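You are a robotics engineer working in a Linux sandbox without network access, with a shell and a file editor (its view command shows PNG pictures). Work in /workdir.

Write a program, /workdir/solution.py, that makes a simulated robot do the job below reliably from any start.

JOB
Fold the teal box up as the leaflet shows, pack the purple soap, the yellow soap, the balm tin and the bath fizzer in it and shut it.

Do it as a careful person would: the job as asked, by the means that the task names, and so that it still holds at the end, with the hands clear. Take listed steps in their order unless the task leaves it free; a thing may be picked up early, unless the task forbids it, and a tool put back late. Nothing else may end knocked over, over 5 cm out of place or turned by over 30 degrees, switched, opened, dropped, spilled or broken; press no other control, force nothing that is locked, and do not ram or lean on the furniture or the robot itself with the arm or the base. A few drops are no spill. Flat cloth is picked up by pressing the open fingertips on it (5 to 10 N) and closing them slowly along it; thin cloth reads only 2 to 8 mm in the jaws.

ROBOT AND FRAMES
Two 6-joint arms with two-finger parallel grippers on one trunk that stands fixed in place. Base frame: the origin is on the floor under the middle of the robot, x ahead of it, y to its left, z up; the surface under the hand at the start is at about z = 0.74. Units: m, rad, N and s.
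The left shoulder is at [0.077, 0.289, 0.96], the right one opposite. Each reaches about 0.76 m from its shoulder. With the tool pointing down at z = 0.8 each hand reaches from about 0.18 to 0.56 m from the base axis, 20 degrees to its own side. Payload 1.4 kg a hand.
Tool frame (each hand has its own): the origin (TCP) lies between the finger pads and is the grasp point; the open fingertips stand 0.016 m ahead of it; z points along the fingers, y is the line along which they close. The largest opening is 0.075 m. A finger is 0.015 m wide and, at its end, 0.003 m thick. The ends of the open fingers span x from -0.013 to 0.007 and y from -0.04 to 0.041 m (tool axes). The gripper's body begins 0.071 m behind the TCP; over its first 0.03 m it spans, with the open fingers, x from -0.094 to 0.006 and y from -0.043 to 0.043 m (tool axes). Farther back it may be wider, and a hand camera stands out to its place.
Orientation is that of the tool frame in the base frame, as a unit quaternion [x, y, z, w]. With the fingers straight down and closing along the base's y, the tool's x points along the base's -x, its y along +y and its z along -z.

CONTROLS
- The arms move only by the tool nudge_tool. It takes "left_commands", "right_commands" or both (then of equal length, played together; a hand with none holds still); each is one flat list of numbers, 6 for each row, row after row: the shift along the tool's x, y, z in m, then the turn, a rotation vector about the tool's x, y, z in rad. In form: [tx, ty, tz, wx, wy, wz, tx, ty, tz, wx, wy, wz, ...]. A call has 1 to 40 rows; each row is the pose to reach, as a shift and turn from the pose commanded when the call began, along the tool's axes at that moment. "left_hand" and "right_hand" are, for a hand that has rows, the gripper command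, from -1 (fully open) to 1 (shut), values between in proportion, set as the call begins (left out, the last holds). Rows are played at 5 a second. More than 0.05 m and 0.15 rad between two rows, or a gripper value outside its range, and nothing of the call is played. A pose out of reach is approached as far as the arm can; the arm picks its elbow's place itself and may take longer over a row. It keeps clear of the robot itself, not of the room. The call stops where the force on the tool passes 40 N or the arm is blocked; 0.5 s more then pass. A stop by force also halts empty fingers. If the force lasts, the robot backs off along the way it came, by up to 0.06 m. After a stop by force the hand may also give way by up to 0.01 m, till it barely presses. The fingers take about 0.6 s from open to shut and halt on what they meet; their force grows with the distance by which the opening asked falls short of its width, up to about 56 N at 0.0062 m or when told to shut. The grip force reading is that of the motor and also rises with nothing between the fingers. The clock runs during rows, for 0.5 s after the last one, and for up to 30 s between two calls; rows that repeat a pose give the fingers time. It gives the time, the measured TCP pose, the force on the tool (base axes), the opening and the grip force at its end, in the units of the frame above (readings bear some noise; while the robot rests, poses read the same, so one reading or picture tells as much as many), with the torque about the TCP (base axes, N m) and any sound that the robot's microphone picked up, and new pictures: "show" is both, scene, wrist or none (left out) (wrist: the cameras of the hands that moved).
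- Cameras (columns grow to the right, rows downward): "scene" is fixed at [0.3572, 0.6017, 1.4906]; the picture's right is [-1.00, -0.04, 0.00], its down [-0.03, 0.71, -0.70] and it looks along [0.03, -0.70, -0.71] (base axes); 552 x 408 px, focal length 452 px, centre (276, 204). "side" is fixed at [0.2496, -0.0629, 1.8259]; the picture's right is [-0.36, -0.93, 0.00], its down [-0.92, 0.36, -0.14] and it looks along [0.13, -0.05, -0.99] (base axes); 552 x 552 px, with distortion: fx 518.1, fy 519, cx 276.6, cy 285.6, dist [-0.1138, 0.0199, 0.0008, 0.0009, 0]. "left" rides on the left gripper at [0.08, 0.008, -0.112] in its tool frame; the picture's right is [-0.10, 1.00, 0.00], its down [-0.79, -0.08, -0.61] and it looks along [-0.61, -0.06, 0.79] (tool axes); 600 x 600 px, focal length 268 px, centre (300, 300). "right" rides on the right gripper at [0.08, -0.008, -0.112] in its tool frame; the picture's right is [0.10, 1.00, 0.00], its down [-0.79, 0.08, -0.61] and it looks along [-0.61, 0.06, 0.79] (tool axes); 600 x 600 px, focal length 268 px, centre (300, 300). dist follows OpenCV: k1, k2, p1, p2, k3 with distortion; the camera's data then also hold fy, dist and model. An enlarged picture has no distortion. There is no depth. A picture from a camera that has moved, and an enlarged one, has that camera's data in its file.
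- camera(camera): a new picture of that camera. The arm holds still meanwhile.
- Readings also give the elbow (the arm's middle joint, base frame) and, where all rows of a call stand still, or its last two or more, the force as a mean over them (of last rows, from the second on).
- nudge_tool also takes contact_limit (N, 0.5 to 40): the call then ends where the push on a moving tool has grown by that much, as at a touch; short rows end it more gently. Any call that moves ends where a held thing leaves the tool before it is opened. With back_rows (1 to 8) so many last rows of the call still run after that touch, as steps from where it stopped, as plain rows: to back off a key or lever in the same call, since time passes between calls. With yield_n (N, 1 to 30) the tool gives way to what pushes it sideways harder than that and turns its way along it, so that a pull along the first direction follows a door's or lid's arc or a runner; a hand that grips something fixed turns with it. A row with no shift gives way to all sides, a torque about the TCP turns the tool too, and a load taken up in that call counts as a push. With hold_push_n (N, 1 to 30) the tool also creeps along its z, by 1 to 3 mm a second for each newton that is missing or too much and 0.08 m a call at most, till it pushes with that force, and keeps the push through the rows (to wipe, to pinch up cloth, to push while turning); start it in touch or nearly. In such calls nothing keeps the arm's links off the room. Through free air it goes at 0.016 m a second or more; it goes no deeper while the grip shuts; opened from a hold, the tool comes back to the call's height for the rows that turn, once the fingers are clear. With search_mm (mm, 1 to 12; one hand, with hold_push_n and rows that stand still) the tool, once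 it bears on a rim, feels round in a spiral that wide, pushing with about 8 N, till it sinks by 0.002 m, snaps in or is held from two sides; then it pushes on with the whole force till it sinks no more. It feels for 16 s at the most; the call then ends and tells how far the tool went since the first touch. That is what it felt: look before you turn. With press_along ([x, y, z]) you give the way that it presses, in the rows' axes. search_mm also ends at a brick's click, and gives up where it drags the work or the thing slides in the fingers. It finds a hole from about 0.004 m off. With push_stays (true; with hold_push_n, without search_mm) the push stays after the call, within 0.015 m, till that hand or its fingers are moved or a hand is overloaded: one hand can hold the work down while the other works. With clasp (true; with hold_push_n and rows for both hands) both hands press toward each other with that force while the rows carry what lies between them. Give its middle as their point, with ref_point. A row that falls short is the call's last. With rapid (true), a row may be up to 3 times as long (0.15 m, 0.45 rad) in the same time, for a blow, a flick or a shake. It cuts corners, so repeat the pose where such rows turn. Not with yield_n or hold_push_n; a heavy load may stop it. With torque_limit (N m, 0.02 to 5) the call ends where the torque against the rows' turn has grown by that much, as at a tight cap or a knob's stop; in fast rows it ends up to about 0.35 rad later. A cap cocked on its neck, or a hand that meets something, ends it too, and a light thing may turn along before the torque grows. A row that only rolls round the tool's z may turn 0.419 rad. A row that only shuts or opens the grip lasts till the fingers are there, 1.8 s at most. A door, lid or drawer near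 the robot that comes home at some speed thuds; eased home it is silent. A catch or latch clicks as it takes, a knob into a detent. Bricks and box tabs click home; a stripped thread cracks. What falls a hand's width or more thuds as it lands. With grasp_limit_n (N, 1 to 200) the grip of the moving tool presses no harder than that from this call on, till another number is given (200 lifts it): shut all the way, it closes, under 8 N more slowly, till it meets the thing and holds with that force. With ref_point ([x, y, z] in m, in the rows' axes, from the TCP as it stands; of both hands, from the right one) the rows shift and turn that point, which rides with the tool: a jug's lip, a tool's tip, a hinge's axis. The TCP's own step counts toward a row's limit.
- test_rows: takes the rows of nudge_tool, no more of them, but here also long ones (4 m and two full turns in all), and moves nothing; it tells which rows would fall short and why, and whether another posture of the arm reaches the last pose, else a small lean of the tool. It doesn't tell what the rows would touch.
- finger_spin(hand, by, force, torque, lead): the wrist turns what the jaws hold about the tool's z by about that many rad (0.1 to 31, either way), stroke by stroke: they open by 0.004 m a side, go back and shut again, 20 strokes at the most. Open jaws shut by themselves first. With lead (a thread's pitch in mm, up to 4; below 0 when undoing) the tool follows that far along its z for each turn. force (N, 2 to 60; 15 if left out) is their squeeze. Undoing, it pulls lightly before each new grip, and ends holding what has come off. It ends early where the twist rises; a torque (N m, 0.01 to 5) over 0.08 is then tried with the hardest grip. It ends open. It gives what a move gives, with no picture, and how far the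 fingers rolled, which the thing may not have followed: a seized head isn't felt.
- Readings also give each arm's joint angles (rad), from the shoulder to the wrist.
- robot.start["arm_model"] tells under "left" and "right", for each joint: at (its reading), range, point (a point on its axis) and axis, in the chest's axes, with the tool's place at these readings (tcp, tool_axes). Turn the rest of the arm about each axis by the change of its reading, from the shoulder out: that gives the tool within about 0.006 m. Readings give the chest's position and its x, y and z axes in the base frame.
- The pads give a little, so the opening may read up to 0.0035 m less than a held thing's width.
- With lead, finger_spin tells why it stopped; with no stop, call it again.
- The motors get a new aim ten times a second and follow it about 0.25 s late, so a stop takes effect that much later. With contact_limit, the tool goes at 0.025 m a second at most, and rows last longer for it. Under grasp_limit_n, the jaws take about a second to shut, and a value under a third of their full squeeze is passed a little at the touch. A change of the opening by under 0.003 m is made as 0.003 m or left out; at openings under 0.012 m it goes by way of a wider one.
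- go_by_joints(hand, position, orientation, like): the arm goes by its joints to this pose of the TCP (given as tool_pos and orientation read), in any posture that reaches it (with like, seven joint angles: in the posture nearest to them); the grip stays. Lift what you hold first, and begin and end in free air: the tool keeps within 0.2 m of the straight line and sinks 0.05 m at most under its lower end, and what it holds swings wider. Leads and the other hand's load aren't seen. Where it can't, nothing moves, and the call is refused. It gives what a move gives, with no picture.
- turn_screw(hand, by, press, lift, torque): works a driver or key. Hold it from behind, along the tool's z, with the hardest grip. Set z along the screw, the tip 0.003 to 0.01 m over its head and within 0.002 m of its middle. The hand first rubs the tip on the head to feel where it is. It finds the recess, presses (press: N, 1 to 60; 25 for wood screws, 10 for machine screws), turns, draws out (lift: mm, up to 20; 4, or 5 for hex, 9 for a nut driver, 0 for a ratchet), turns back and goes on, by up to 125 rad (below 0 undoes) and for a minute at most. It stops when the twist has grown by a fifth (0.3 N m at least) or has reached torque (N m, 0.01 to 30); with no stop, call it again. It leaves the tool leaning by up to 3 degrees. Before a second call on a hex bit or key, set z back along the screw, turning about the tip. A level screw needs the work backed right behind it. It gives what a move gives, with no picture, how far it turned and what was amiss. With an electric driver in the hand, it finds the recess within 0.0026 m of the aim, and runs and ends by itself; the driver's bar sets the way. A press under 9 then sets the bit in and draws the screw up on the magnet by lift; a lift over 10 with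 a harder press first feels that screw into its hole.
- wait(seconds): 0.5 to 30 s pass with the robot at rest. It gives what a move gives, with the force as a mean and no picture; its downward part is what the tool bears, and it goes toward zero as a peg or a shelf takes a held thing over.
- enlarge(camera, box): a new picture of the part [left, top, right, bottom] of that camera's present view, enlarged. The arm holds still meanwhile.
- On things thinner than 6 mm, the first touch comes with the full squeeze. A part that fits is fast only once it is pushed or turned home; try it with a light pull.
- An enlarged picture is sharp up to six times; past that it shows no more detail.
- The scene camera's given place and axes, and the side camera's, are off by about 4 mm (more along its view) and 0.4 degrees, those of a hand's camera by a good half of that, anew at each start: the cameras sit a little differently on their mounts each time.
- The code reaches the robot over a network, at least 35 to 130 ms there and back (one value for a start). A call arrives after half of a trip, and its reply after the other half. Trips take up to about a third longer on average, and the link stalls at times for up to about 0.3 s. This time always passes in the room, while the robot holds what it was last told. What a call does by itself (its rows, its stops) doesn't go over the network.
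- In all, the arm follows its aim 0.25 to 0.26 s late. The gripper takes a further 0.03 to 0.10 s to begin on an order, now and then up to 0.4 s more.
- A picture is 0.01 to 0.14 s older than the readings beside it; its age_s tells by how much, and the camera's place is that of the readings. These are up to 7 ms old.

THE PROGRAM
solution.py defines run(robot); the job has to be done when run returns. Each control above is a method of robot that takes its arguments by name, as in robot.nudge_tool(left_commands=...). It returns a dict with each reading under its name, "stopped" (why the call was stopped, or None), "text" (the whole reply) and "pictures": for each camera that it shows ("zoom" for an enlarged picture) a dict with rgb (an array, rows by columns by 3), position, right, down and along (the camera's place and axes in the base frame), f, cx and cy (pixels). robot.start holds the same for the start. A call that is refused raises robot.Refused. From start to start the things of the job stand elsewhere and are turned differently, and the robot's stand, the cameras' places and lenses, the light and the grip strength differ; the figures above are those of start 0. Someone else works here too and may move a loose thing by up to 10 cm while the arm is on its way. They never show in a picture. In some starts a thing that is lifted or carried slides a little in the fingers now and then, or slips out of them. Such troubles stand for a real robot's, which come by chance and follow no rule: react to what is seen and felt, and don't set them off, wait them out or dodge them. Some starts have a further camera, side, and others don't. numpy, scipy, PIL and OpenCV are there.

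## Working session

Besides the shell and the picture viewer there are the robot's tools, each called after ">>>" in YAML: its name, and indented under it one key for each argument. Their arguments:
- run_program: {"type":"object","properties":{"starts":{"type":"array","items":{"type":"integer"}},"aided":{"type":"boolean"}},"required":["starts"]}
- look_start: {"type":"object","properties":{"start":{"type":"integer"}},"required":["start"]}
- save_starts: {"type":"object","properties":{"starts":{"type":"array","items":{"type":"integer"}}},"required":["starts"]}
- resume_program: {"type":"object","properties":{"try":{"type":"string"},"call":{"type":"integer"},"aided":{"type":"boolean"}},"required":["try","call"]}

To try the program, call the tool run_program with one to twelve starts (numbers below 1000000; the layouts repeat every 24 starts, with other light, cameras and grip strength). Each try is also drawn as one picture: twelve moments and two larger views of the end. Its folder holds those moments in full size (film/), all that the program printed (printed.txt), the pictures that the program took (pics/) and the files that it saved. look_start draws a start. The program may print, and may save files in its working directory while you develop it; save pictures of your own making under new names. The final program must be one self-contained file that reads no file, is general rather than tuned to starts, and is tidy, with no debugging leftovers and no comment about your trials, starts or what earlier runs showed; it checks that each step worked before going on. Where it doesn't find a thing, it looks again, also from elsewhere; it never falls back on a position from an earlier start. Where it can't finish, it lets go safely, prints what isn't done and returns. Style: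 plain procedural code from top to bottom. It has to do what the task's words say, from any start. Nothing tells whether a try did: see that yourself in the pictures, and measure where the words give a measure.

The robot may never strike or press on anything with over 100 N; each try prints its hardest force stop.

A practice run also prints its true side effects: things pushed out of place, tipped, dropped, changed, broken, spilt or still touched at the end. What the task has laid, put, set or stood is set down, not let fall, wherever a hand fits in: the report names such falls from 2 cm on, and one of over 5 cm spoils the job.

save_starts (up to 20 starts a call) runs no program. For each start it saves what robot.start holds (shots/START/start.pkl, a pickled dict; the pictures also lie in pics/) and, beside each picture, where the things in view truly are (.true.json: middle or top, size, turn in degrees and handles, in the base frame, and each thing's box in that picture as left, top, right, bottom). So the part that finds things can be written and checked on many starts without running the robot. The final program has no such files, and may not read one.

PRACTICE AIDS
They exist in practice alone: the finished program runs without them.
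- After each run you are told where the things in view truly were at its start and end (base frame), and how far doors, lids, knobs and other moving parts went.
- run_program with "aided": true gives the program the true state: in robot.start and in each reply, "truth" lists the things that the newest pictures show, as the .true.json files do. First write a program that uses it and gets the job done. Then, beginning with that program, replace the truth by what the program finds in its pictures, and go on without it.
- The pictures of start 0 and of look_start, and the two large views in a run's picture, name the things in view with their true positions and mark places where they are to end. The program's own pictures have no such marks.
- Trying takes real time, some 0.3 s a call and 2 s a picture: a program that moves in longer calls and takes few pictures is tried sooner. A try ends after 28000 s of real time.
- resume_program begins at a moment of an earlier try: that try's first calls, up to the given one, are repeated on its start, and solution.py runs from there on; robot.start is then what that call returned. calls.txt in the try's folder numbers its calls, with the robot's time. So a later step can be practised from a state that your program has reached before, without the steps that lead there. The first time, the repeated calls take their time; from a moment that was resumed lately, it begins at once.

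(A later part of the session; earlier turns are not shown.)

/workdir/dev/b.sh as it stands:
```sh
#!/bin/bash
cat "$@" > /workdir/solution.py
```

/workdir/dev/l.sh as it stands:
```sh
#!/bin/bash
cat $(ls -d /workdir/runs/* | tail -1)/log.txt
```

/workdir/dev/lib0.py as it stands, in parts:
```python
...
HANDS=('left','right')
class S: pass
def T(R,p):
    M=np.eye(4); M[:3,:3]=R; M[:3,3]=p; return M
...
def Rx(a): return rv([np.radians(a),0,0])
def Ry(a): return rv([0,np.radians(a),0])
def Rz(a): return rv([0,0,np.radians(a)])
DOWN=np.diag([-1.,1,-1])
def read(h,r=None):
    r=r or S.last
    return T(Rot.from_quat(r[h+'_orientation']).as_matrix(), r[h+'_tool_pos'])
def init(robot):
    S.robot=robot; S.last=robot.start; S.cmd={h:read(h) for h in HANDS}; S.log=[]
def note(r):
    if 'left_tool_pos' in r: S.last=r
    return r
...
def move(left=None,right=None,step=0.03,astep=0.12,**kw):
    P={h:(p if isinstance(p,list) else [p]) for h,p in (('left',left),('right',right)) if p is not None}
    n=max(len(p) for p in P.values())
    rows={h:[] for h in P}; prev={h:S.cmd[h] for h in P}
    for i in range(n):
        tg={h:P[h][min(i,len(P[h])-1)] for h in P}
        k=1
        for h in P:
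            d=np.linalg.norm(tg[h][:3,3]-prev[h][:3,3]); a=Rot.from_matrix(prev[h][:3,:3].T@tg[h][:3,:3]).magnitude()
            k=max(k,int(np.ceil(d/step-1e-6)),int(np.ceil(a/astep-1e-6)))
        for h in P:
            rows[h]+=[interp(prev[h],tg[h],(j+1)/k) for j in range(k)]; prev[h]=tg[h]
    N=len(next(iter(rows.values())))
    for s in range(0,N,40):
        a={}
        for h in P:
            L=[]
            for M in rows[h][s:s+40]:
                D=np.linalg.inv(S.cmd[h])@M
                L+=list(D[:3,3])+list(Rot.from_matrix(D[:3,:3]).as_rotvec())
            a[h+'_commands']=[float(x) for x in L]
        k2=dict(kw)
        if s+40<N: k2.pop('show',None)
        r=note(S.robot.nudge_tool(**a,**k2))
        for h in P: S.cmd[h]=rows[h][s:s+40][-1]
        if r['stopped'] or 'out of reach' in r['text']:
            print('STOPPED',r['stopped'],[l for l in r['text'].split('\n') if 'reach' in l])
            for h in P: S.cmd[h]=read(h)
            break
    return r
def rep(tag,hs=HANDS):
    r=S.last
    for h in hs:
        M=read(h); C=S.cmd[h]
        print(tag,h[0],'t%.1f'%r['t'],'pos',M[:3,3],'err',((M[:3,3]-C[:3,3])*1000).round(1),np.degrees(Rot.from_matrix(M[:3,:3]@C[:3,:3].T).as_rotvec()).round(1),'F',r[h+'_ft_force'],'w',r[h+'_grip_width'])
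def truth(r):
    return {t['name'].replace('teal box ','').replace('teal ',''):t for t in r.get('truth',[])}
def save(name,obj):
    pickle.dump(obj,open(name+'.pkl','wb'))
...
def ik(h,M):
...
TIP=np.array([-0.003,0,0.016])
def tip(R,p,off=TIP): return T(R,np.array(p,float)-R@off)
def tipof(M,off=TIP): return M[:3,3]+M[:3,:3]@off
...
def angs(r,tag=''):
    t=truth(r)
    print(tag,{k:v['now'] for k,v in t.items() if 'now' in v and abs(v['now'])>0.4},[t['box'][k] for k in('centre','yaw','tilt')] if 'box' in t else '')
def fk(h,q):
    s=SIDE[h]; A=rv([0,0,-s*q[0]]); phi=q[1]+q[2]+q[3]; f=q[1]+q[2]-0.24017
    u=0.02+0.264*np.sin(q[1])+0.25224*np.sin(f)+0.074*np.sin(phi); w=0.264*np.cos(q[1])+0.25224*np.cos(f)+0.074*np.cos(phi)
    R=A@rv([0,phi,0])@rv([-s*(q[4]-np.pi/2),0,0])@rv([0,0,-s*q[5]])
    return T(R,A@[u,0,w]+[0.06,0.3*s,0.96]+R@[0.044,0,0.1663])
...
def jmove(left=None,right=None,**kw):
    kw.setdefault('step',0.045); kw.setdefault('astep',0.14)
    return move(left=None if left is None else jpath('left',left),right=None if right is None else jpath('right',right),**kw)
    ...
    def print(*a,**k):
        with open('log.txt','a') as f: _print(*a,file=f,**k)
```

>>> run_program:
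  starts: [8]
  aided: true

```text
start 8: the program ran to its end; ended at 19 s after 12 calls; force stops 0; side effects: gift box is still touched; picture: runs/009_start8/film.png
truly, at the start (base frame, m): teal box middle [0.383, 0.05, 0.741], turned -90.0 degrees; purple soap middle [0.28, 0.381, 0.751], turned 131.0 degrees; teal box inside top [0.385, 0.05, 0.743], turned -90.0 degrees; yellow soap middle [0.314, -0.124, 0.751], turned 79.0 degrees; balm tin middle [0.337, 0.262, 0.75], turned 87.0 degrees; bath fizzer middle [0.252, -0.205, 0.752], turned 98.0 degrees; teal box right front ear middle [0.283, -0.063, 0.741], turned to -0.0 degrees (shut 90.0, open 0.0); teal box right side middle [0.383, -0.063, 0.741], turned to 0.0 degrees (shut 90.0, open 0.0); teal box left front ear middle [0.283, 0.163, 0.741], turned to -0.0 degrees (shut 90.0, open 0.0); teal box left side middle [0.383, 0.163, 0.741], turned to 0.0 degrees (shut 90.0, open 0.0); teal box front wall middle [0.285, 0.05, 0.741], turned to -0.0 degrees (shut 90.0, open 0.0); teal box wall top middle [0.26, 0.05, 0.741], turned to -0.0 degrees (shut 90.0, open 0.0); teal box inner wall middle [0.236, 0.05, 0.741], turned to 0.0 degrees (shut 90.0, open 0.0); teal box right back ear middle [0.481, -0.063, 0.741], turned to 0.0 degrees (shut 90.0, open 0.0); teal box left back ear middle [0.481, 0.163, 0.741], turned to 0.0 degrees (shut 90.0, open 0.0); teal box back wall middle [0.482, 0.05, 0.741], turned to -0.0 degrees (shut 90.0, open 0.0)
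truly, at the end (base frame, m): teal box middle [0.384, 0.051, 0.741], turned -90.0 degrees; purple soap middle [0.28, 0.381, 0.751], turned 131.0 degrees; teal box inside top [0.385, 0.051, 0.743], turned -90.0 degrees; yellow soap middle [0.314, -0.124, 0.751], turned 79.0 degrees; balm tin middle [0.337, 0.262, 0.75], turned 87.0 degrees; bath fizzer middle [0.252, -0.205, 0.752], turned 98.0 degrees; teal box right side middle [0.384, -0.062, 0.742], turned to 0.0 degrees (shut 90.0, open 0.0); teal box left side middle [0.384, 0.164, 0.742], turned to 0.1 degrees (shut 90.0, open 0.0); teal box front wall middle [0.285, 0.051, 0.742], turned to 0.0 degrees (shut 90.0, open 0.0); teal box back wall middle [0.482, 0.051, 0.741], turned to 0.0 degrees (shut 90.0, open 0.0); teal box right back ear middle [0.481, -0.062, 0.742], turned to 0.0 degrees (shut 90.0, open 0.0); teal box right front ear middle [0.283, -0.062, 0.742], turned to 0.0 degrees (shut 90.0, open 0.0); teal box left front ear middle [0.284, 0.164, 0.742], turned to 0.0 degrees (shut 90.0, open 0.0); teal box wall top middle [0.261, 0.051, 0.742], turned to -0.0 degrees (shut 90.0, open 0.0); teal box left back ear middle [0.481, 0.164, 0.742], turned to 0.0 degrees (shut 90.0, open 0.0); teal box inner wall middle [0.236, 0.051, 0.742], turned to -0.0 degrees (shut 90.0, open 0.0)
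truly, parts that move: teal box right front ear turns from 90 (shut) to 0 (open) degrees: -0 at the start, -0 to -0 on the way, 0 at the end; teal box right side turns from 90 (shut) to 0 (open) degrees: 0 at the start, 0 to 0 on the way, 0 at the end; teal box left front ear turns from 90 (shut) to 0 (open) degrees: -0 at the start, -0 to -0 on the way, 0 at the end; teal box left side turns from 90 (shut) to 0 (open) degrees: 0 at the start, 0 to 14.9 on the way, 0.1 at the end; teal box front wall turns from 90 (shut) to 0 (open) degrees: -0 at the start, -0 to -0 on the way, 0 at the end; teal box wall top turns from 90 (shut) to 0 (open) degrees: -0 at the start, -0 to -0 on the way, -0 at the end; teal box inner wall turns from 90 (shut) to 0 (open) degrees: 0 at the start, 0 to 0 on the way, -0 at the end; teal box right back ear turns from 90 (shut) to 0 (open) degrees: 0 at the start, 0 to 0 on the way, 0 at the end
```

```bash
cd /workdir; dev/l.sh
```

```text
hold r t4.3 pos [ 0.3826 -0.0018  0.7585] err [ 2.6  3.7 43.5] [ 2.4  1.1 -0.3] F [-6.2, -10.9, 22.2] w 0.0
edge cmd 0.155 0.731 tip [0.3892 0.1811 0.7378] [3.2, 16.4, 8.1] -0.0 [0.384, 0.051, 0.741] 0
lift20 cmd 0.156 0.755 tip [0.3896 0.1813 0.7402] [4.0, 9.6, -1.8] -0.0 [0.384, 0.051, 0.741] 0
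lift45 cmd 0.156 0.766 tip [0.3891 0.1807 0.7467] [4.7, 6.4, -5.5] 7.8 [0.384, 0.051, 0.741] 0
lift60 cmd 0.153 0.774 tip [0.3897 0.1796 0.7513] [4.2, 8.1, -4.4] 13.4 [0.384, 0.051, 0.741] 0
lift75 cmd 0.146 0.777 tip [0.3904 0.1787 0.7524] [3.1, 11.0, -4.2] 14.9 [0.384, 0.051, 0.741] 0
lift90 cmd 0.138 0.778 tip [0.3908 0.1782 0.7517] [4.3, 13.6, -2.7] 13.6 [0.384, 0.051, 0.741] 0
lift105 cmd 0.130 0.777 tip [0.3911 0.1779 0.7486] [2.2, 16.0, -1.6] 9.0 [0.384, 0.051, 0.741] 0
rel cmd 0.200 0.785 tip [0.3799 0.2013 0.7827] [-5.4, -3.7, 2.1] 0.1 [0.384, 0.051, 0.741] 0
```

```bash
cd /workdir; ls dev runs; cat runs/00[789]_start8/log.txt | grep -c .; cd runs/009_start8/pics; ls *_left.png | tr '\n' ' '
```

```text
dev:
b.sh
e1.py
e2.py
e3.py
e4.py
e5.py
e6.py
e7.py
l.sh
lib0.py
sheet.py

runs:
002_start0
003_start8
004_start8
005_start8
006_start8
007_start8
008_start8
009_start8
104
000_left.png 006_left.png 007_left.png 009_left.png 010_left.png 011_left.png 012_left.png 013_left.png 015_left.png 
```

```bash
cd /workdir; python3 - <<'E'
s=open('/workdir/dev/lib0.py').read()
s=s.replace("""        for h in P: S.cmd[h]=rows[h][s:s+40][-1]
""","""        for h in P: S.cmd[h]=rows[h][s:s+40][-1]
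        S.log.append(({h:S.cmd[h].copy() for h in HANDS},{k:v for k,v in r.items() if k!='pictures'}))
""")
open('/workdir/dev/lib0.py','w').write(s)
E
cat > dev/e7.py <<'E'
def run(robot):
    init(robot)
    RR=Rx(20)@DOWN
    move(left=tip(Rx(-20)@DOWN,[0.383,0.20,0.80]),right=tip(RR,[0.383,0.0,0.78]),left_hand=-1,right_hand=1)
    move(right=tip(RR,[0.383,0.0,0.70]),step=0.01); rep('hold',['right'])
    R=Rx(-58)@DOWN; off=TIP+[0,0.039,0]
    def go(y,z,tag,step=0.004):
        r=move(left=tip(R,[0.383,y,z],off),step=step,show='wrist'); t=truth(r)
        print(tag,'cmd %.3f %.3f'%(y,z),'tip',tipof(read('left'),off),r['left_ft_force'],t['left side']['now'] if 'left side' in t else None,t['box']['centre'],t['box']['tilt'])
        return t['left side']['now']
    move(left=tip(R,[0.383,0.20,0.77],off))
    move(left=tip(R,[0.383,0.20,0.731],off),step=0.01)
    go(0.155,0.731,'edge',0.006)
    for y,z in ((0.153,0.775),(0.15,0.785),(0.145,0.795),(0.138,0.80),(0.13,0.805),(0.12,0.805)):
        go(y,z,'lift')
    a=go(0.20,0.785,'rel',0.02)
    if a>8:
      for y in (0.15,0.135,0.12,0.10):
        move(left=tip(R,[0.383,0.20,0.745],off),step=0.02)
        go(0.17,0.742,'in',0.01)
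        go(y,0.775,'fold'); 
        go(0.20,0.765,'rel',0.02)
        robot.wait(seconds=5); r=robot.camera(camera='left'); angs(r,'5s')
    save('log',S.log)
E
dev/b.sh dev/lib0.py dev/e7.py
```

```text
(no output)
```

>>> run_program:
  starts: [8]
  aided: true

```text
start 8: the program ran to its end; ended at 21 s after 12 calls; force stops 0; side effects: gift box is still touched; picture: runs/010_start8/film.png
truly, at the start (base frame, m): teal box middle [0.383, 0.05, 0.741], turned -90.0 degrees; purple soap middle [0.28, 0.381, 0.751], turned 131.0 degrees; teal box inside top [0.385, 0.05, 0.743], turned -90.0 degrees; yellow soap middle [0.314, -0.124, 0.751], turned 79.0 degrees; balm tin middle [0.337, 0.262, 0.75], turned 87.0 degrees; bath fizzer middle [0.252, -0.205, 0.752], turned 98.0 degrees; teal box right front ear middle [0.283, -0.063, 0.741], turned to -0.0 degrees (shut 90.0, open 0.0); teal box right side middle [0.383, -0.063, 0.741], turned to 0.0 degrees (shut 90.0, open 0.0); teal box left front ear middle [0.283, 0.163, 0.741], turned to -0.0 degrees (shut 90.0, open 0.0); teal box left side middle [0.383, 0.163, 0.741], turned to 0.0 degrees (shut 90.0, open 0.0); teal box front wall middle [0.285, 0.05, 0.741], turned to -0.0 degrees (shut 90.0, open 0.0); teal box wall top middle [0.26, 0.05, 0.741], turned to -0.0 degrees (shut 90.0, open 0.0); teal box inner wall middle [0.236, 0.05, 0.741], turned to 0.0 degrees (shut 90.0, open 0.0); teal box right back ear middle [0.481, -0.063, 0.741], turned to 0.0 degrees (shut 90.0, open 0.0); teal box left back ear middle [0.481, 0.163, 0.741], turned to 0.0 degrees (shut 90.0, open 0.0); teal box back wall middle [0.482, 0.05, 0.741], turned to -0.0 degrees (shut 90.0, open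 0.0)
truly, at the end (base frame, m): teal box middle [0.384, 0.051, 0.741], turned -90.0 degrees; purple soap middle [0.28, 0.381, 0.751], turned 131.0 degrees; teal box inside top [0.385, 0.051, 0.743], turned -90.0 degrees; yellow soap middle [0.314, -0.124, 0.751], turned 79.0 degrees; balm tin middle [0.337, 0.262, 0.75], turned 87.0 degrees; bath fizzer middle [0.252, -0.205, 0.752], turned 98.0 degrees; teal box right side middle [0.384, -0.062, 0.742], turned to 0.0 degrees (shut 90.0, open 0.0); teal box left side middle [0.384, 0.165, 0.742], turned to 0.0 degrees (shut 90.0, open 0.0); teal box front wall middle [0.285, 0.051, 0.742], turned to 0.0 degrees (shut 90.0, open 0.0); teal box back wall middle [0.482, 0.051, 0.742], turned to 0.0 degrees (shut 90.0, open 0.0); teal box right back ear middle [0.481, -0.061, 0.742], turned to 0.0 degrees (shut 90.0, open 0.0); teal box right front ear middle [0.283, -0.062, 0.742], turned to 0.0 degrees (shut 90.0, open 0.0); teal box wall top middle [0.261, 0.051, 0.742], turned to -0.0 degrees (shut 90.0, open 0.0); teal box left front ear middle [0.283, 0.164, 0.742], turned to 0.0 degrees (shut 90.0, open 0.0); teal box left back ear middle [0.481, 0.164, 0.742], turned to 0.0 degrees (shut 90.0, open 0.0); teal box inner wall middle [0.236, 0.051, 0.742], turned to -0.0 degrees (shut 90.0, open 0.0)
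truly, parts that move: teal box right front ear turns from 90 (shut) to 0 (open) degrees: -0 at the start, -0 to -0 on the way, 0 at the end; teal box right side turns from 90 (shut) to 0 (open) degrees: 0 at the start, 0 to 0 on the way, 0 at the end; teal box left front ear turns from 90 (shut) to 0 (open) degrees: -0 at the start, -0 to -0 on the way, 0 at the end; teal box left side turns from 90 (shut) to 0 (open) degrees: 0 at the start, 0 to 0 on the way, 0 at the end; teal box front wall turns from 90 (shut) to 0 (open) degrees: -0 at the start, -0 to -0 on the way, 0 at the end; teal box wall top turns from 90 (shut) to 0 (open) degrees: -0 at the start, -0 to -0 on the way, -0 at the end; teal box inner wall turns from 90 (shut) to 0 (open) degrees: 0 at the start, 0 to 0 on the way, -0 at the end; teal box right back ear turns from 90 (shut) to 0 (open) degrees: 0 at the start, 0 to 0 on the way, 0 at the end
```

```bash
cd /workdir; dev/l.sh
```

```text
hold r t4.3 pos [ 0.3826 -0.0018  0.7585] err [ 2.6  3.7 43.5] [ 2.4  1.1 -0.3] F [-6.2, -10.9, 22.2] w 0.0
edge cmd 0.155 0.731 tip [0.3892 0.1811 0.7378] [3.2, 16.4, 8.1] -0.0 [0.384, 0.051, 0.741] 0
lift cmd 0.153 0.775 tip [0.3843 0.1585 0.7676] [5.0, 0.9, -3.3] 0.0 [0.384, 0.051, 0.741] 0
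lift cmd 0.150 0.785 tip [0.384  0.1543 0.7777] [2.1, -0.1, -1.6] 0.0 [0.384, 0.051, 0.741] 0
lift cmd 0.145 0.795 tip [0.3851 0.1494 0.7881] [5.9, 2.7, -3.1] 0.0 [0.384, 0.051, 0.741] 0
lift cmd 0.138 0.800 tip [0.3835 0.1429 0.7949] [5.7, 1.9, -2.8] 0.0 [0.384, 0.051, 0.741] 0
lift cmd 0.130 0.805 tip [0.3831 0.1333 0.7999] [3.6, 2.9, -1.8] 0.0 [0.384, 0.051, 0.741] 0
lift cmd 0.120 0.805 tip [0.3825 0.1232 0.8004] [0.2, 0.2, -0.9] 0.0 [0.384, 0.051, 0.741] 0
rel cmd 0.200 0.785 tip [0.3812 0.198  0.7855] [-4.5, -2.5, 1.2] 0.0 [0.384, 0.051, 0.741] 0
```

```bash
cd /workdir; cat >> dev/lib0.py <<'E'
def jac(h,q,off=np.zeros(3)):
    M=fk(h,q); J=np.zeros((6,6))
    for i in range(6):
        d=np.zeros(6); d[i]=1e-5; N=fk(h,q+d)
        J[:3,i]=(tipof(N,off)-tipof(M,off))/1e-5; J[3:,i]=Rot.from_matrix(N[:3,:3]@M[:3,:3].T).as_rotvec()/1e-5
    return J
def joints(h,r=None): return np.delete(np.array((r or S.last)[h+'_joint angles']),2)
E
cat > /tmp/a.py <<'E'
exec(open('dev/lib0.py').read())
L=pickle.load(open('runs/010_start8/log.pkl','rb'))
for h in HANDS:
  for c,r in L[:(12 if h=='left' else 3)]:
    q=joints(h,r); qc=ik(h,c[h])[0]
    tau=jac(h,q).T@np.r_[r[h+'_ft_force'],r[h+'_moment']]
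    print(h[0],'dq',(q-qc).round(3),'tau',tau.round(2),'k',(tau/(q-qc)).round(0))
E
python3 /tmp/a.py
```

```text
l dq [ 0.007 -0.008 -0.011  0.007  0.006  0.009] tau [ 0.95  0.06  1.08  0.93 -0.42  0.22] k [136.  -7. -96. 131. -66.  24.]
l dq [ 0.007 -0.006 -0.011  0.007  0.006  0.007] tau [ 0.46 -0.44 -0.08  0.23 -0.3   0.15] k [ 66.  73.   7.  32. -47.  21.]
l dq [ 0.004 -0.013  0.009 -0.007  0.013  0.01 ] tau [ 1.41  0.29  1.61  0.97 -0.23  0.14] k [ 356.  -22.  175. -138.  -18.   14.]
l dq [ 0.002 -0.023  0.009  0.015  0.009  0.006] tau [ 0.27 -0.92  0.33  0.61 -0.31  0.12] k [136.  39.  37.  40. -36.  20.]
l dq [-0.065 -0.025 -0.014  0.067  0.036 -0.008] tau [-5.62 -3.09 -2.25 -0.25  0.93 -0.15] k [ 86. 124. 166.  -4.  26.  19.]
l dq [-0.005  0.009  0.002 -0.011  0.026 -0.014] tau [-0.97  0.15 -1.41 -1.05  0.71 -0.28] k [ 198.   18. -657.   95.   27.   20.]
l dq [-0.006  0.013  0.    -0.011  0.019 -0.003] tau [-0.33  0.12 -0.58 -0.48  0.34 -0.1 ] k [   54.     9. -1745.    44.    18.    33.]
l dq [-0.006  0.014 -0.002 -0.01   0.018 -0.004] tau [-1.78  0.12 -1.58 -1.12  0.88 -0.27] k [307.   9. 995. 109.  50.  70.]
l dq [-0.009  0.011 -0.005  0.007  0.016 -0.008] tau [-1.53  0.14 -1.48 -1.02  0.8  -0.2 ] k [ 171.   13.  322. -156.   51.   24.]
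l dq [-0.005  0.01  -0.004  0.003  0.013 -0.003] tau [-1.56  0.17 -0.81 -0.58  0.67 -0.14] k [ 327.   17.  231. -168.   52.   50.]
l dq [-0.006  0.009  0.     0.003  0.008 -0.004] tau [-0.07  0.25  0.07 -0.06  0.23 -0.08] k [ 12.  27. 209. -18.  29.  18.]
l dq [ 0.007 -0.014  0.019 -0.019  0.006  0.013] tau [ 1.28  0.26  1.41  0.82 -0.25  0.09] k [184. -18.  75. -42. -45.   7.]
r dq [ 0.005 -0.006 -0.     0.017  0.013 -0.001] tau [ 0.96  0.97  2.51  1.74 -0.23 -0.13] k [   208.   -151. -10648.    106.    -18.    105.]
r dq [-0.013 -0.092 -0.018  0.101 -0.046 -0.   ] tau [-1.59 -6.78 -0.44  2.43 -1.   -0.11] k [118.  74.  25.  24.  21. 519.]
r dq [-0.016 -0.087 -0.021  0.103 -0.057 -0.   ] tau [-0.97 -5.8  -0.58  1.9  -0.93 -0.02] k [ 59.  67.  28.  18.  16. 107.]
```

```bash
cd /workdir; cat > dev/e8.py <<'E'
def run(robot):
    init(robot)
    D=[]
    def rec(h):
        r=note(robot.wait(seconds=1.5)); D.append((h,S.cmd[h].copy(),{k:v for k,v in r.items() if k!='pictures'}))
    move(left=tip(DOWN,[0.3,0.3,0.9]),right=tip(DOWN,[0.38,-0.05,0.85]),left_hand=1,right_hand=1)
    for h,P0,Rs in (('right',[0.40,-0.33,0.74],(DOWN,Rx(40)@DOWN,Ry(-40)@DOWN)),('left',[0.45,0.33,0.74],(Rx(-40)@DOWN@Rz(80),Ry(-30)@DOWN@Rz(-60)))):
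      for R in Rs:
        P0=np.array(P0)
        jmove(**{h:tip(R,P0+[0,0,0.05])}); rec(h)
        for d in ([0,0,-0.02],[0,0,-0.045],[0.02,0,-0.045],[-0.02,0,-0.045],[0,0.025,-0.045],[0,-0.025,-0.045],[0,0,-0.02],[0,0,0.05]):
            move(**{h:tip(R,P0+d)},step=0.015); rec(h)
    save('D',D)
E
dev/b.sh dev/lib0.py dev/e8.py
```

```text
(no output)
```

>>> run_program:
  starts: [8]
  aided: true

```text
start 8: the program ran to its end; ended at 167 s after 91 calls; force stops 11, the hardest at 63 N; side effects: none; picture: runs/011_start8/film.png
truly, at the start (base frame, m): teal box middle [0.383, 0.05, 0.741], turned -90.0 degrees; purple soap middle [0.28, 0.381, 0.751], turned 131.0 degrees; teal box inside top [0.385, 0.05, 0.743], turned -90.0 degrees; yellow soap middle [0.314, -0.124, 0.751], turned 79.0 degrees; balm tin middle [0.337, 0.262, 0.75], turned 87.0 degrees; bath fizzer middle [0.252, -0.205, 0.752], turned 98.0 degrees; teal box right front ear middle [0.283, -0.063, 0.741], turned to -0.0 degrees (shut 90.0, open 0.0); teal box right side middle [0.383, -0.063, 0.741], turned to 0.0 degrees (shut 90.0, open 0.0); teal box left front ear middle [0.283, 0.163, 0.741], turned to -0.0 degrees (shut 90.0, open 0.0); teal box left side middle [0.383, 0.163, 0.741], turned to 0.0 degrees (shut 90.0, open 0.0); teal box front wall middle [0.285, 0.05, 0.741], turned to -0.0 degrees (shut 90.0, open 0.0); teal box wall top middle [0.26, 0.05, 0.741], turned to -0.0 degrees (shut 90.0, open 0.0); teal box inner wall middle [0.236, 0.05, 0.741], turned to 0.0 degrees (shut 90.0, open 0.0); teal box right back ear middle [0.481, -0.063, 0.741], turned to 0.0 degrees (shut 90.0, open 0.0); teal box left back ear middle [0.481, 0.163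, 0.741], turned to 0.0 degrees (shut 90.0, open 0.0); teal box back wall middle [0.482, 0.05, 0.741], turned to -0.0 degrees (shut 90.0, open 0.0)
truly, at the end (base frame, m): teal box middle [0.383, 0.05, 0.741], turned -90.0 degrees; purple soap middle [0.28, 0.381, 0.751], turned 131.0 degrees; teal box inside top [0.385, 0.05, 0.743], turned -90.0 degrees; yellow soap middle [0.314, -0.124, 0.751], turned 79.0 degrees; balm tin middle [0.337, 0.262, 0.75], turned 87.0 degrees; bath fizzer middle [0.252, -0.205, 0.752], turned 98.0 degrees; teal box left back ear middle [0.481, 0.163, 0.741], turned to 0.0 degrees (shut 90.0, open 0.0); teal box left side middle [0.383, 0.163, 0.741], turned to 0.0 degrees (shut 90.0, open 0.0); teal box left lid wing middle [0.577, 0.153, 0.741], turned to 0.0 degrees (shut 90.0, open 0.0); teal box left front ear middle [0.283, 0.163, 0.741], turned to -0.0 degrees (shut 90.0, open 0.0); teal box right side middle [0.383, -0.063, 0.741], turned to 0.0 degrees (shut 90.0, open 0.0); teal box back wall middle [0.482, 0.05, 0.741], turned to -0.0 degrees (shut 90.0, open 0.0); leaflet middle [0.673, -0.298, 0.873], turned -90.0 degrees; teal box right back ear middle [0.481, -0.063, 0.741], turned to 0.0 degrees (shut 90.0, open 0.0); teal box right front ear middle [0.283, -0.063, 0.741], turned to -0.0 degrees (shut 90.0, open 0.0); teal box lid middle [0.575, 0.05, 0.741], turned to 0.0 degrees (shut 90.0, open 0.0)
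truly, parts that move: teal box right front ear turns from 90 (shut) to 0 (open) degrees: -0 at the start, -0 to -0 on the way, -0 at the end; teal box right side turns from 90 (shut) to 0 (open) degrees: 0 at the start, 0 to 0 on the way, 0 at the end; teal box left front ear turns from 90 (shut) to 0 (open) degrees: -0 at the start, -0 to -0 on the way, -0 at the end; teal box left side turns from 90 (shut) to 0 (open) degrees: 0 at the start, 0 to 0 on the way, 0 at the end; teal box front wall turns from 90 (shut) to 0 (open) degrees: -0 at the start, -0 to -0 on the way, -0 at the end; teal box wall top turns from 90 (shut) to 0 (open) degrees: -0 at the start, -0 to -0 on the way, -0 at the end; teal box inner wall turns from 90 (shut) to 0 (open) degrees: 0 at the start, 0 to 0 on the way, 0 at the end; teal box right back ear turns from 90 (shut) to 0 (open) degrees: 0 at the start, 0 to 0 on the way, 0 at the end
```

```bash
cd /workdir; cat > /tmp/a.py <<'E'
exec(open('dev/lib0.py').read())
import glob
D=pickle.load(open(sorted(glob.glob('runs/*/D.pkl'))[-1],'rb'))
A=[];B=[];Q=[];TA=[]
for h,c,r in D:
    q=joints(h,r); dq=q-ik(h,c)[0]; J=jac(h,q); F=np.array(r[h+'_mean force'])
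    A.append((np.linalg.inv(J.T)*dq)[:3]); B.append(F); Q.append(dq); TA.append(J.T@np.r_[F,r[h+'_moment']])
A=np.vstack(A);B=np.concatenate(B);k=np.linalg.lstsq(A,B,rcond=None)[0]; print(k,np.std(A@k-B))
Q=np.array(Q);TA=np.array(TA)
for i in range(6):
    p=np.polyfit(Q[:,i],TA[:,i],1); print(i,p,np.std(TA[:,i]-np.polyval(p,Q[:,i])),np.std(TA[:,i]))
for (h,c,r),dq in list(zip(D,Q))[:9]: print(dq.round(3),r[h+'_mean force'],r[h+'_moment'],tipof(read(h,r)))
E
python3 /tmp/a.py
```

```text
[62.7993 69.5932 55.089  15.2734 28.6236  1.6553] 2.21869556144244
0 [70.2059 -0.1386] 0.4284242763321866 1.3163915817899636
1 [66.7638 -0.4975] 0.955813262575774 3.0995857605397985
2 [78.2514  0.0988] 0.7316410976970077 1.660283445041729
3 [12.6038  0.0801] 0.7117992832727325 1.0997717071123165
4 [11.6353  0.0078] 0.21031940010479808 0.47311531911168353
5 [10.1039 -0.0015] 0.09875823453244022 0.19360123395332865
[ 0.006  0.016 -0.003  0.001  0.01   0.009] [4.79, 0.22, -1.01] [-0.07, 0.04, -0.05] [ 0.3983 -0.3297  0.7857]
[ 0.006 -0.049 -0.012  0.049  0.012  0.007] [-2.82, 0.7, 11.87] [-0.08, -0.11, -0.05] [ 0.4039 -0.3303  0.7396]
[ 0.006 -0.104 -0.031  0.138  0.012  0.007] [-5.77, 1.06, 25.72] [-0.05, -0.12, -0.05] [ 0.4036 -0.3303  0.7388]
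[ 0.002 -0.097 -0.02   0.187  0.012  0.003] [-6.94, 0.78, 23.89] [-0.01, -0.33, -0.03] [ 0.4045 -0.3301  0.7394]
[ 0.008 -0.102 -0.058  0.11   0.01   0.01 ] [1.54, 1.88, 26.72] [-0.03, -0.05, -0.07] [ 0.4021 -0.3305  0.7389]
[-0.018 -0.103 -0.03   0.133  0.082 -0.027] [-4.77, -3.81, 25.58] [-0.02, -0.03, 0.04] [ 0.4037 -0.3274  0.7389]
[ 0.028 -0.104 -0.031  0.148 -0.067  0.033] [-3.53, 5.49, 24.86] [-0.05, 0.09, 0.0] [ 0.4036 -0.3321  0.7391]
[-0.003 -0.04  -0.026  0.067 -0.012 -0.001] [3.8, -0.92, 11.05] [0.04, 0.11, 0.06] [ 0.4039 -0.3293  0.7398]
[-0.003  0.011  0.014 -0.007 -0.009 -0.001] [-0.8, -0.47, -2.48] [0.07, -0.06, 0.02] [ 0.3944 -0.3289  0.7838]
```

```bash
cd /workdir; cat >> dev/lib0.py <<'E'
KJ=np.array([75,75,75,11,11,10.])
def push(h,M,F,off=TIP):
    q=ik(h,M)[0]
    return fk(h,q+jac(h,q,off)[:3].T@np.array(F,float)/KJ)
def force(h,off=TIP):
    q=ik(h,read(h))[0]; tau=KJ*(ik(h,S.cmd[h])[0]-q); w=1/np.array([.5,1,1,.12,.12,.1])
    return np.linalg.lstsq(jac(h,q,off)[:3].T*w[:,None],tau*w,rcond=None)[0]
E
cat > dev/e7.py <<'E'
def run(robot):
    init(robot)
    RR=Rx(20)@DOWN
    move(left=tip(Rx(-20)@DOWN,[0.383,0.20,0.80]),right=tip(RR,[0.383,0.0,0.78]),left_hand=-1,right_hand=1)
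    move(right=[tip(RR,[0.383,0.0,0.742]),push('right',tip(RR,[0.383,0.0,0.742]),[0,0,-22])],step=0.01); rep('hold',['right'])
    R=Rx(-58)@DOWN; off=TIP+[0,0.039,0]
    def go(y,z,F,tag,step=0.004):
        r=move(left=push('left',tip(R,[0.383,y,z],off),F,off),step=step,show='wrist'); t=truth(r)
        print(tag,'des %.3f %.3f'%(y,z),'tip',tipof(read('left'),off),force('left',off).round(1),r['left_ft_force'],t['left side']['now'] if 'left side' in t else None,t['box']['centre'],t['box']['tilt'])
        return t['left side']['now']
    move(left=tip(R,[0.383,0.20,0.77],off))
    go(0.2,0.738,[0,0,-2],'down',0.01)
    go(0.181,0.738,[0,-5,-2],'edge',0.006)
    go(0.181,0.738,[0,-15,-2],'edge',0.006)
    for a in (0,10,20,30,40,50,60,75,90):
        c,s=np.cos(np.radians(a)),np.sin(np.radians(a)); N=15-a/9; Tn=min(2+a/10,4)
        if go(0.138+0.043*c,0.740+0.043*s,[0,-N*c-Tn*s,-N*s+Tn*c],'lift%d'%a)<a/4-3: break
    a=go(0.20,0.785,[0,0,0],'rel',0.02)
    if a>8:
      for y in (0.14,0.125,0.11):
        move(left=tip(R,[0.383,0.20,0.745],off),step=0.02)
        go(0.17,0.742,[0,0,0],'in',0.01)
        go(y,0.772,[0,-4,0],'fold'); 
        go(0.20,0.765,[0,0,0],'rel',0.02)
        robot.wait(seconds=5); r=robot.camera(camera='left'); angs(r,'5s')
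    save('log',S.log)
E
dev/b.sh dev/lib0.py dev/e7.py
```

```text
(no output)
```

>>> run_program:
  starts: [8]
  aided: true

```text
start 8: the program ran to its end; ended at 21 s after 14 calls; force stops 0; side effects: gift box is still touched; picture: runs/012_start8/film.png
truly, at the start (base frame, m): teal box middle [0.383, 0.05, 0.741], turned -90.0 degrees; purple soap middle [0.28, 0.381, 0.751], turned 131.0 degrees; teal box inside top [0.385, 0.05, 0.743], turned -90.0 degrees; yellow soap middle [0.314, -0.124, 0.751], turned 79.0 degrees; balm tin middle [0.337, 0.262, 0.75], turned 87.0 degrees; bath fizzer middle [0.252, -0.205, 0.752], turned 98.0 degrees; teal box right front ear middle [0.283, -0.063, 0.741], turned to -0.0 degrees (shut 90.0, open 0.0); teal box right side middle [0.383, -0.063, 0.741], turned to 0.0 degrees (shut 90.0, open 0.0); teal box left front ear middle [0.283, 0.163, 0.741], turned to -0.0 degrees (shut 90.0, open 0.0); teal box left side middle [0.383, 0.163, 0.741], turned to 0.0 degrees (shut 90.0, open 0.0); teal box front wall middle [0.285, 0.05, 0.741], turned to -0.0 degrees (shut 90.0, open 0.0); teal box wall top middle [0.26, 0.05, 0.741], turned to -0.0 degrees (shut 90.0, open 0.0); teal box inner wall middle [0.236, 0.05, 0.741], turned to 0.0 degrees (shut 90.0, open 0.0); teal box right back ear middle [0.481, -0.063, 0.741], turned to 0.0 degrees (shut 90.0, open 0.0); teal box left back ear middle [0.481, 0.163, 0.741], turned to 0.0 degrees (shut 90.0, open 0.0); teal box back wall middle [0.482, 0.05, 0.741], turned to -0.0 degrees (shut 90.0, open 0.0)
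truly, at the end (base frame, m): teal box middle [0.383, 0.048, 0.741], turned -90.0 degrees; purple soap middle [0.28, 0.381, 0.751], turned 131.0 degrees; teal box inside top [0.385, 0.048, 0.743], turned -90.0 degrees; yellow soap middle [0.314, -0.124, 0.751], turned 79.0 degrees; balm tin middle [0.337, 0.262, 0.75], turned 87.0 degrees; bath fizzer middle [0.252, -0.205, 0.752], turned 98.0 degrees; teal box right side middle [0.383, -0.065, 0.742], turned to 0.0 degrees (shut 90.0, open 0.0); teal box left side middle [0.384, 0.161, 0.742], turned to 0.1 degrees (shut 90.0, open 0.0); teal box front wall middle [0.285, 0.049, 0.742], turned to 0.0 degrees (shut 90.0, open 0.0); teal box right front ear middle [0.283, -0.064, 0.742], turned to 0.0 degrees (shut 90.0, open 0.0); teal box back wall middle [0.482, 0.048, 0.741], turned to 0.0 degrees (shut 90.0, open 0.0); teal box right back ear middle [0.481, -0.065, 0.742], turned to 0.0 degrees (shut 90.0, open 0.0); teal box left front ear middle [0.283, 0.162, 0.742], turned to 0.0 degrees (shut 90.0, open 0.0); teal box wall top middle [0.26, 0.049, 0.742], turned to 0.0 degrees (shut 90.0, open 0.0); teal box left back ear middle [0.481, 0.161, 0.742], turned to 0.0 degrees (shut 90.0, open 0.0); teal box inner wall middle [0.236, 0.049, 0.742], turned to 0.0 degrees (shut 90.0, open 0.0)
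truly, parts that move: teal box right front ear turns from 90 (shut) to 0 (open) degrees: -0 at the start, -0 to -0 on the way, 0 at the end; teal box right side turns from 90 (shut) to 0 (open) degrees: 0 at the start, 0 to 0 on the way, 0 at the end; teal box left front ear turns from 90 (shut) to 0 (open) degrees: -0 at the start, -0 to -0 on the way, 0 at the end; teal box left side turns from 90 (shut) to 0 (open) degrees: 0 at the start, 0 to 11.8 on the way, 0.1 at the end; teal box front wall turns from 90 (shut) to 0 (open) degrees: -0 at the start, -0 to -0 on the way, 0 at the end; teal box wall top turns from 90 (shut) to 0 (open) degrees: -0 at the start, -0 to -0 on the way, 0 at the end; teal box inner wall turns from 90 (shut) to 0 (open) degrees: 0 at the start, 0 to 0 on the way, 0 at the end; teal box right back ear turns from 90 (shut) to 0 (open) degrees: 0 at the start, 0 to 0 on the way, 0 at the end
```

```bash
cd /workdir; dev/l.sh
```

```text
hold r t5.7 pos [ 0.3792 -0.0064  0.7572] err [37.  52.5 65.8] [13.  -5.6 -0.6] F [-0.4, -1.7, 24.5] w 0.0
down des 0.200 0.738 tip [0.3818 0.2016 0.7371] [ 0.2 -0.2 -1.2] [-1.7, -0.4, 3.7] 0.0 [0.383, 0.05, 0.741] 0
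edge des 0.181 0.738 tip [0.3833 0.1812 0.7384] [ 0.2 -5.4 -2.6] [1.4, 8.2, 1.9] -0.0 [0.383, 0.05, 0.741] 0
edge des 0.181 0.738 tip [0.3829 0.1782 0.7394] [ -0.  -14.2  -2. ] [1.8, 14.4, 1.6] -0.0 [0.383, 0.05, 0.741] 0
lift0 des 0.181 0.740 tip [0.3827 0.1774 0.7405] [ -0.4 -13.7   2.2] [0.0, 12.5, -3.1] 0.2 [0.383, 0.049, 0.741] 0
lift10 des 0.180 0.747 tip [0.3828 0.1776 0.7433] [ -0.5 -12.6   1.5] [0.8, 11.6, -2.9] 3.9 [0.383, 0.049, 0.741] 0
lift20 des 0.178 0.755 tip [0.3834 0.1765 0.7484] [ -0.5 -11.5   1.2] [5.2, 11.0, -6.3] 10.7 [0.383, 0.049, 0.741] 0
lift30 des 0.175 0.761 tip [0.3833 0.1765 0.7495] [-0.8 -9.9  1.6] [0.2, 8.8, -1.3] 11.8 [0.383, 0.048, 0.741] 0
lift40 des 0.171 0.768 tip [0.3837 0.1768 0.7495] [-1.  -9.2  1.2] [6.9, 11.5, -5.7] 11.8 [0.383, 0.048, 0.741] 0
lift50 des 0.166 0.773 tip [0.3838 0.1765 0.7496] [-0.9 -8.6  1.3] [4.5, 10.1, -2.6] 11.6 [0.383, 0.048, 0.741] 0
lift60 des 0.160 0.777 tip [0.3843 0.1766 0.7495] [-0.6 -8.6  1.7] [4.1, 11.8, -3.8] 11.6 [0.383, 0.048, 0.741] 0
rel des 0.200 0.785 tip [0.3784 0.1988 0.7786] [0.3 1.7 2.8] [3.8, 1.1, -2.9] 0.1 [0.383, 0.048, 0.741] 0
```

```bash
cd /workdir; python3 - <<'E'
s=open('dev/e7.py').read()
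a=s.index("    for a in (0,10"); b=s.index("    a=go(0.20,0.785")
s=s[:a]+"""    a=0
    for Tn in (3,4,5,5.5,6,6.5,7,7,7,7,7,7):
        c,s=np.cos(np.radians(a)),np.sin(np.radians(a)); N=15-a/12
        a=go(0.137+0.043*c,0.740+0.043*s,[0,-N*c-Tn*s,-N*s+Tn*c],'lift T%.1f'%Tn)
        if a>75 or (Tn>4 and a<2): break
"""+s[b:]
open('dev/e7.py','w').write(s)
E
dev/b.sh dev/lib0.py dev/e7.py
```

```text
(no output)
```

>>> run_program:
  starts: [8]
  aided: true

```text
start 8: the program ran to its end; ended at 25 s after 19 calls; force stops 0; side effects: gift box is still touched; picture: runs/013_start8/film.png
truly, at the start (base frame, m): teal box middle [0.383, 0.05, 0.741], turned -90.0 degrees; purple soap middle [0.28, 0.381, 0.751], turned 131.0 degrees; teal box inside top [0.385, 0.05, 0.743], turned -90.0 degrees; yellow soap middle [0.314, -0.124, 0.751], turned 79.0 degrees; balm tin middle [0.337, 0.262, 0.75], turned 87.0 degrees; bath fizzer middle [0.252, -0.205, 0.752], turned 98.0 degrees; teal box right front ear middle [0.283, -0.063, 0.741], turned to -0.0 degrees (shut 90.0, open 0.0); teal box right side middle [0.383, -0.063, 0.741], turned to 0.0 degrees (shut 90.0, open 0.0); teal box left front ear middle [0.283, 0.163, 0.741], turned to -0.0 degrees (shut 90.0, open 0.0); teal box left side middle [0.383, 0.163, 0.741], turned to 0.0 degrees (shut 90.0, open 0.0); teal box front wall middle [0.285, 0.05, 0.741], turned to -0.0 degrees (shut 90.0, open 0.0); teal box wall top middle [0.26, 0.05, 0.741], turned to -0.0 degrees (shut 90.0, open 0.0); teal box inner wall middle [0.236, 0.05, 0.741], turned to 0.0 degrees (shut 90.0, open 0.0); teal box right back ear middle [0.481, -0.063, 0.741], turned to 0.0 degrees (shut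 90.0, open 0.0); teal box left back ear middle [0.481, 0.163, 0.741], turned to 0.0 degrees (shut 90.0, open 0.0); teal box back wall middle [0.482, 0.05, 0.741], turned to -0.0 degrees (shut 90.0, open 0.0)
truly, at the end (base frame, m): teal box middle [0.384, 0.044, 0.741], turned -90.0 degrees; purple soap middle [0.28, 0.381, 0.751], turned 131.0 degrees; teal box inside top [0.386, 0.044, 0.743], turned -90.0 degrees; yellow soap middle [0.315, -0.125, 0.751], turned 79.0 degrees; balm tin middle [0.337, 0.262, 0.75], turned 87.0 degrees; bath fizzer middle [0.252, -0.205, 0.752], turned 98.0 degrees; teal box right side middle [0.384, -0.069, 0.742], turned to 0.0 degrees (shut 90.0, open 0.0); teal box left side middle [0.384, 0.157, 0.743], turned to 3.4 degrees (shut 90.0, open 0.0); teal box front wall middle [0.286, 0.044, 0.742], turned to 0.0 degrees (shut 90.0, open 0.0); teal box back wall middle [0.482, 0.045, 0.741], turned to 0.0 degrees (shut 90.0, open 0.0); teal box right front ear middle [0.284, -0.069, 0.742], turned to 0.0 degrees (shut 90.0, open 0.0); teal box right back ear middle [0.482, -0.068, 0.742], turned to 0.0 degrees (shut 90.0, open 0.0); teal box wall top middle [0.261, 0.044, 0.742], turned to -0.0 degrees (shut 90.0, open 0.0); teal box left front ear middle [0.283, 0.157, 0.743], turned to 0.0 degrees (shut 90.0, open 0.0); teal box left back ear middle [0.481, 0.157, 0.743], turned to 0.0 degrees (shut 90.0, open 0.0); teal box inner wall middle [0.236, 0.044, 0.742], turned to -0.0 degrees (shut 90.0, open 0.0)
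truly, parts that move: teal box right front ear turns from 90 (shut) to 0 (open) degrees: -0 at the start, -0 to -0 on the way, 0 at the end; teal box right side turns from 90 (shut) to 0 (open) degrees: 0 at the start, 0 to 0 on the way, 0 at the end; teal box left front ear turns from 90 (shut) to 0 (open) degrees: -0 at the start, -0 to -0 on the way, 0 at the end; teal box left side turns from 90 (shut) to 0 (open) degrees: 0 at the start, 0 to 17.3 on the way, 3.4 at the end; teal box front wall turns from 90 (shut) to 0 (open) degrees: -0 at the start, -0 to -0 on the way, 0 at the end; teal box wall top turns from 90 (shut) to 0 (open) degrees: -0 at the start, -0 to -0 on the way, -0 at the end; teal box inner wall turns from 90 (shut) to 0 (open) degrees: 0 at the start, 0 to 0 on the way, -0 at the end; teal box right back ear turns from 90 (shut) to 0 (open) degrees: 0 at the start, 0 to 0 on the way, 0 at the end
```

```bash
cd /workdir; dev/l.sh
```

```text
hold r t5.6 pos [ 0.38   -0.0084  0.7566] err [37.8 50.5 65.2] [12.7 -5.9 -0.6] F [-0.7, -0.2, 23.2] w 0.0
down des 0.200 0.738 tip [0.3818 0.2018 0.7369] [ 0.4 -0.3 -1. ] [-1.7, -1.2, 4.9] 0.0 [0.383, 0.05, 0.741] 0
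edge des 0.181 0.738 tip [0.3839 0.1812 0.7385] [ 0.1 -5.5 -2.9] [3.0, 8.9, 1.3] -0.0 [0.383, 0.05, 0.741] 0
edge des 0.181 0.738 tip [0.3832 0.1783 0.7392] [ -0.2 -14.2  -2.2] [1.0, 14.7, 1.1] -0.0 [0.383, 0.05, 0.741] 0
lift T3.0 des 0.180 0.740 tip [0.3834 0.1729 0.7439] [ -0.5 -12.7   2.9] [3.0, 12.5, -2.7] 4.1 [0.384, 0.045, 0.741] 0
lift T4.0 des 0.180 0.743 tip [0.3834 0.1727 0.746 ] [ -0.6 -12.4   3.1] [1.9, 12.1, -3.5] 7.0 [0.384, 0.045, 0.741] 0
lift T5.0 des 0.180 0.745 tip [0.3836 0.1718 0.7494] [ -0.4 -12.3   3.3] [3.7, 11.9, -3.6] 11.4 [0.384, 0.045, 0.741] 0
lift T5.5 des 0.179 0.748 tip [0.3835 0.1714 0.75  ] [ -0.8 -11.8   3.3] [3.8, 12.9, -3.8] 12.6 [0.384, 0.045, 0.741] 0
lift T6.0 des 0.179 0.749 tip [0.3836 0.1712 0.7516] [ -0.8 -11.8   3.6] [0.5, 11.5, -3.1] 14.3 [0.384, 0.045, 0.741] 0
lift T6.5 des 0.179 0.751 tip [0.3836 0.1713 0.7517] [ -0.9 -11.9   3.7] [2.7, 10.8, -4.2] 14.3 [0.384, 0.045, 0.741] 0
lift T7.0 des 0.179 0.751 tip [0.3835 0.1708 0.7528] [ -0.7 -12.1   3.9] [1.3, 10.9, -4.6] 16.0 [0.384, 0.044, 0.741] 0
lift T7.0 des 0.178 0.752 tip [0.3836 0.1706 0.7538] [ -0.8 -12.    3.6] [2.4, 12.9, -4.2] 17.1 [0.384, 0.044, 0.741] 0
lift T7.0 des 0.178 0.753 tip [0.3835 0.1706 0.7538] [ -0.9 -12.    3.4] [2.2, 11.4, -3.7] 17.1 [0.384, 0.044, 0.741] 0
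lift T7.0 des 0.178 0.753 tip [0.3835 0.1705 0.7538] [ -0.6 -12.    3.4] [2.1, 11.6, -4.1] 17.2 [0.384, 0.044, 0.741] 0
lift T7.0 des 0.178 0.753 tip [0.3835 0.1705 0.7539] [ -0.6 -12.    3.4] [1.9, 12.0, -4.6] 17.3 [0.384, 0.044, 0.741] 0
lift T7.0 des 0.178 0.753 tip [0.3835 0.1705 0.754 ] [ -0.6 -12.    3.4] [2.7, 11.2, -4.7] 17.3 [0.384, 0.044, 0.741] 0
rel des 0.200 0.785 tip [0.3794 0.1983 0.7803] [0.2 1.  0.5] [-2.0, -2.8, -1.3] 3.4 [0.384, 0.044, 0.741] 0
```

```bash
cd /workdir; cat > dev/e7.py <<'E'
def run(robot):
    init(robot)
    RR=Rx(20)@DOWN; H=tip(RR,[0.383,0.0,0.742])
    move(left=tip(Rx(-20)@DOWN,[0.383,0.20,0.80]),right=tip(RR,[0.383,0.0,0.78]),left_hand=-1,right_hand=1)
    move(right=[H,push('right',H,[0,0,-22])],step=0.01); rep('hold',['right'])
    R=Rx(-58)@DOWN; off=TIP+[0,0.039,0]
    def go(y,z,F,tag,step=0.005):
        r=move(left=push('left',tip(R,[0.383,y,z],off),F,off),right=push('right',H,[0,-0.6*F[1],-22]),step=step,show='wrist'); t=truth(r)
        print(tag,'des %.3f %.3f'%(y,z),'tip',tipof(read('left'),off),force('left',off).round(1),t['left side']['now'] if 'left side' in t else None,t['box']['centre'],t['box']['tilt'])
        return t['left side']['now']
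    move(left=tip(R,[0.383,0.20,0.77],off))
    go(0.2,0.738,[0,0,-2],'down',0.01)
    go(0.181,0.738,[0,-5,-2],'edge',0.006)
    go(0.181,0.738,[0,-15,-2],'edge',0.006)
    a=0
    for Tn in (4,6,7.5,8.5,9.5,10.5,11.5,12.5):
        c,s=np.cos(np.radians(a)),np.sin(np.radians(a)); N=16
        a=go(0.135+0.043*c,0.740+0.043*s,[0,-N*c-Tn*s,-N*s+Tn*c],'lift T%.1f'%Tn)
        if a>35 or (Tn>4 and a<2): break
    a=go(0.20,0.765,[0,0,0],'rel',0.02)
    if a>5:
      for y,z in ((0.165,0.765),(0.155,0.772),(0.14,0.775),(0.125,0.775),(0.11,0.775)):
        go(0.2,0.738,[0,0,-1],'down',0.02)
        go(0.17,0.739,[0,-3,0],'in',0.01)
        go(y,z,[0,-5,2],'fold'); 
        go(0.20,0.75,[0,0,0],'rel',0.02)
        robot.wait(seconds=5); r=robot.camera(camera='left'); angs(r,'5s')
    save('log',S.log)
E
dev/b.sh dev/lib0.py dev/e7.py
```

```text
(no output)
```

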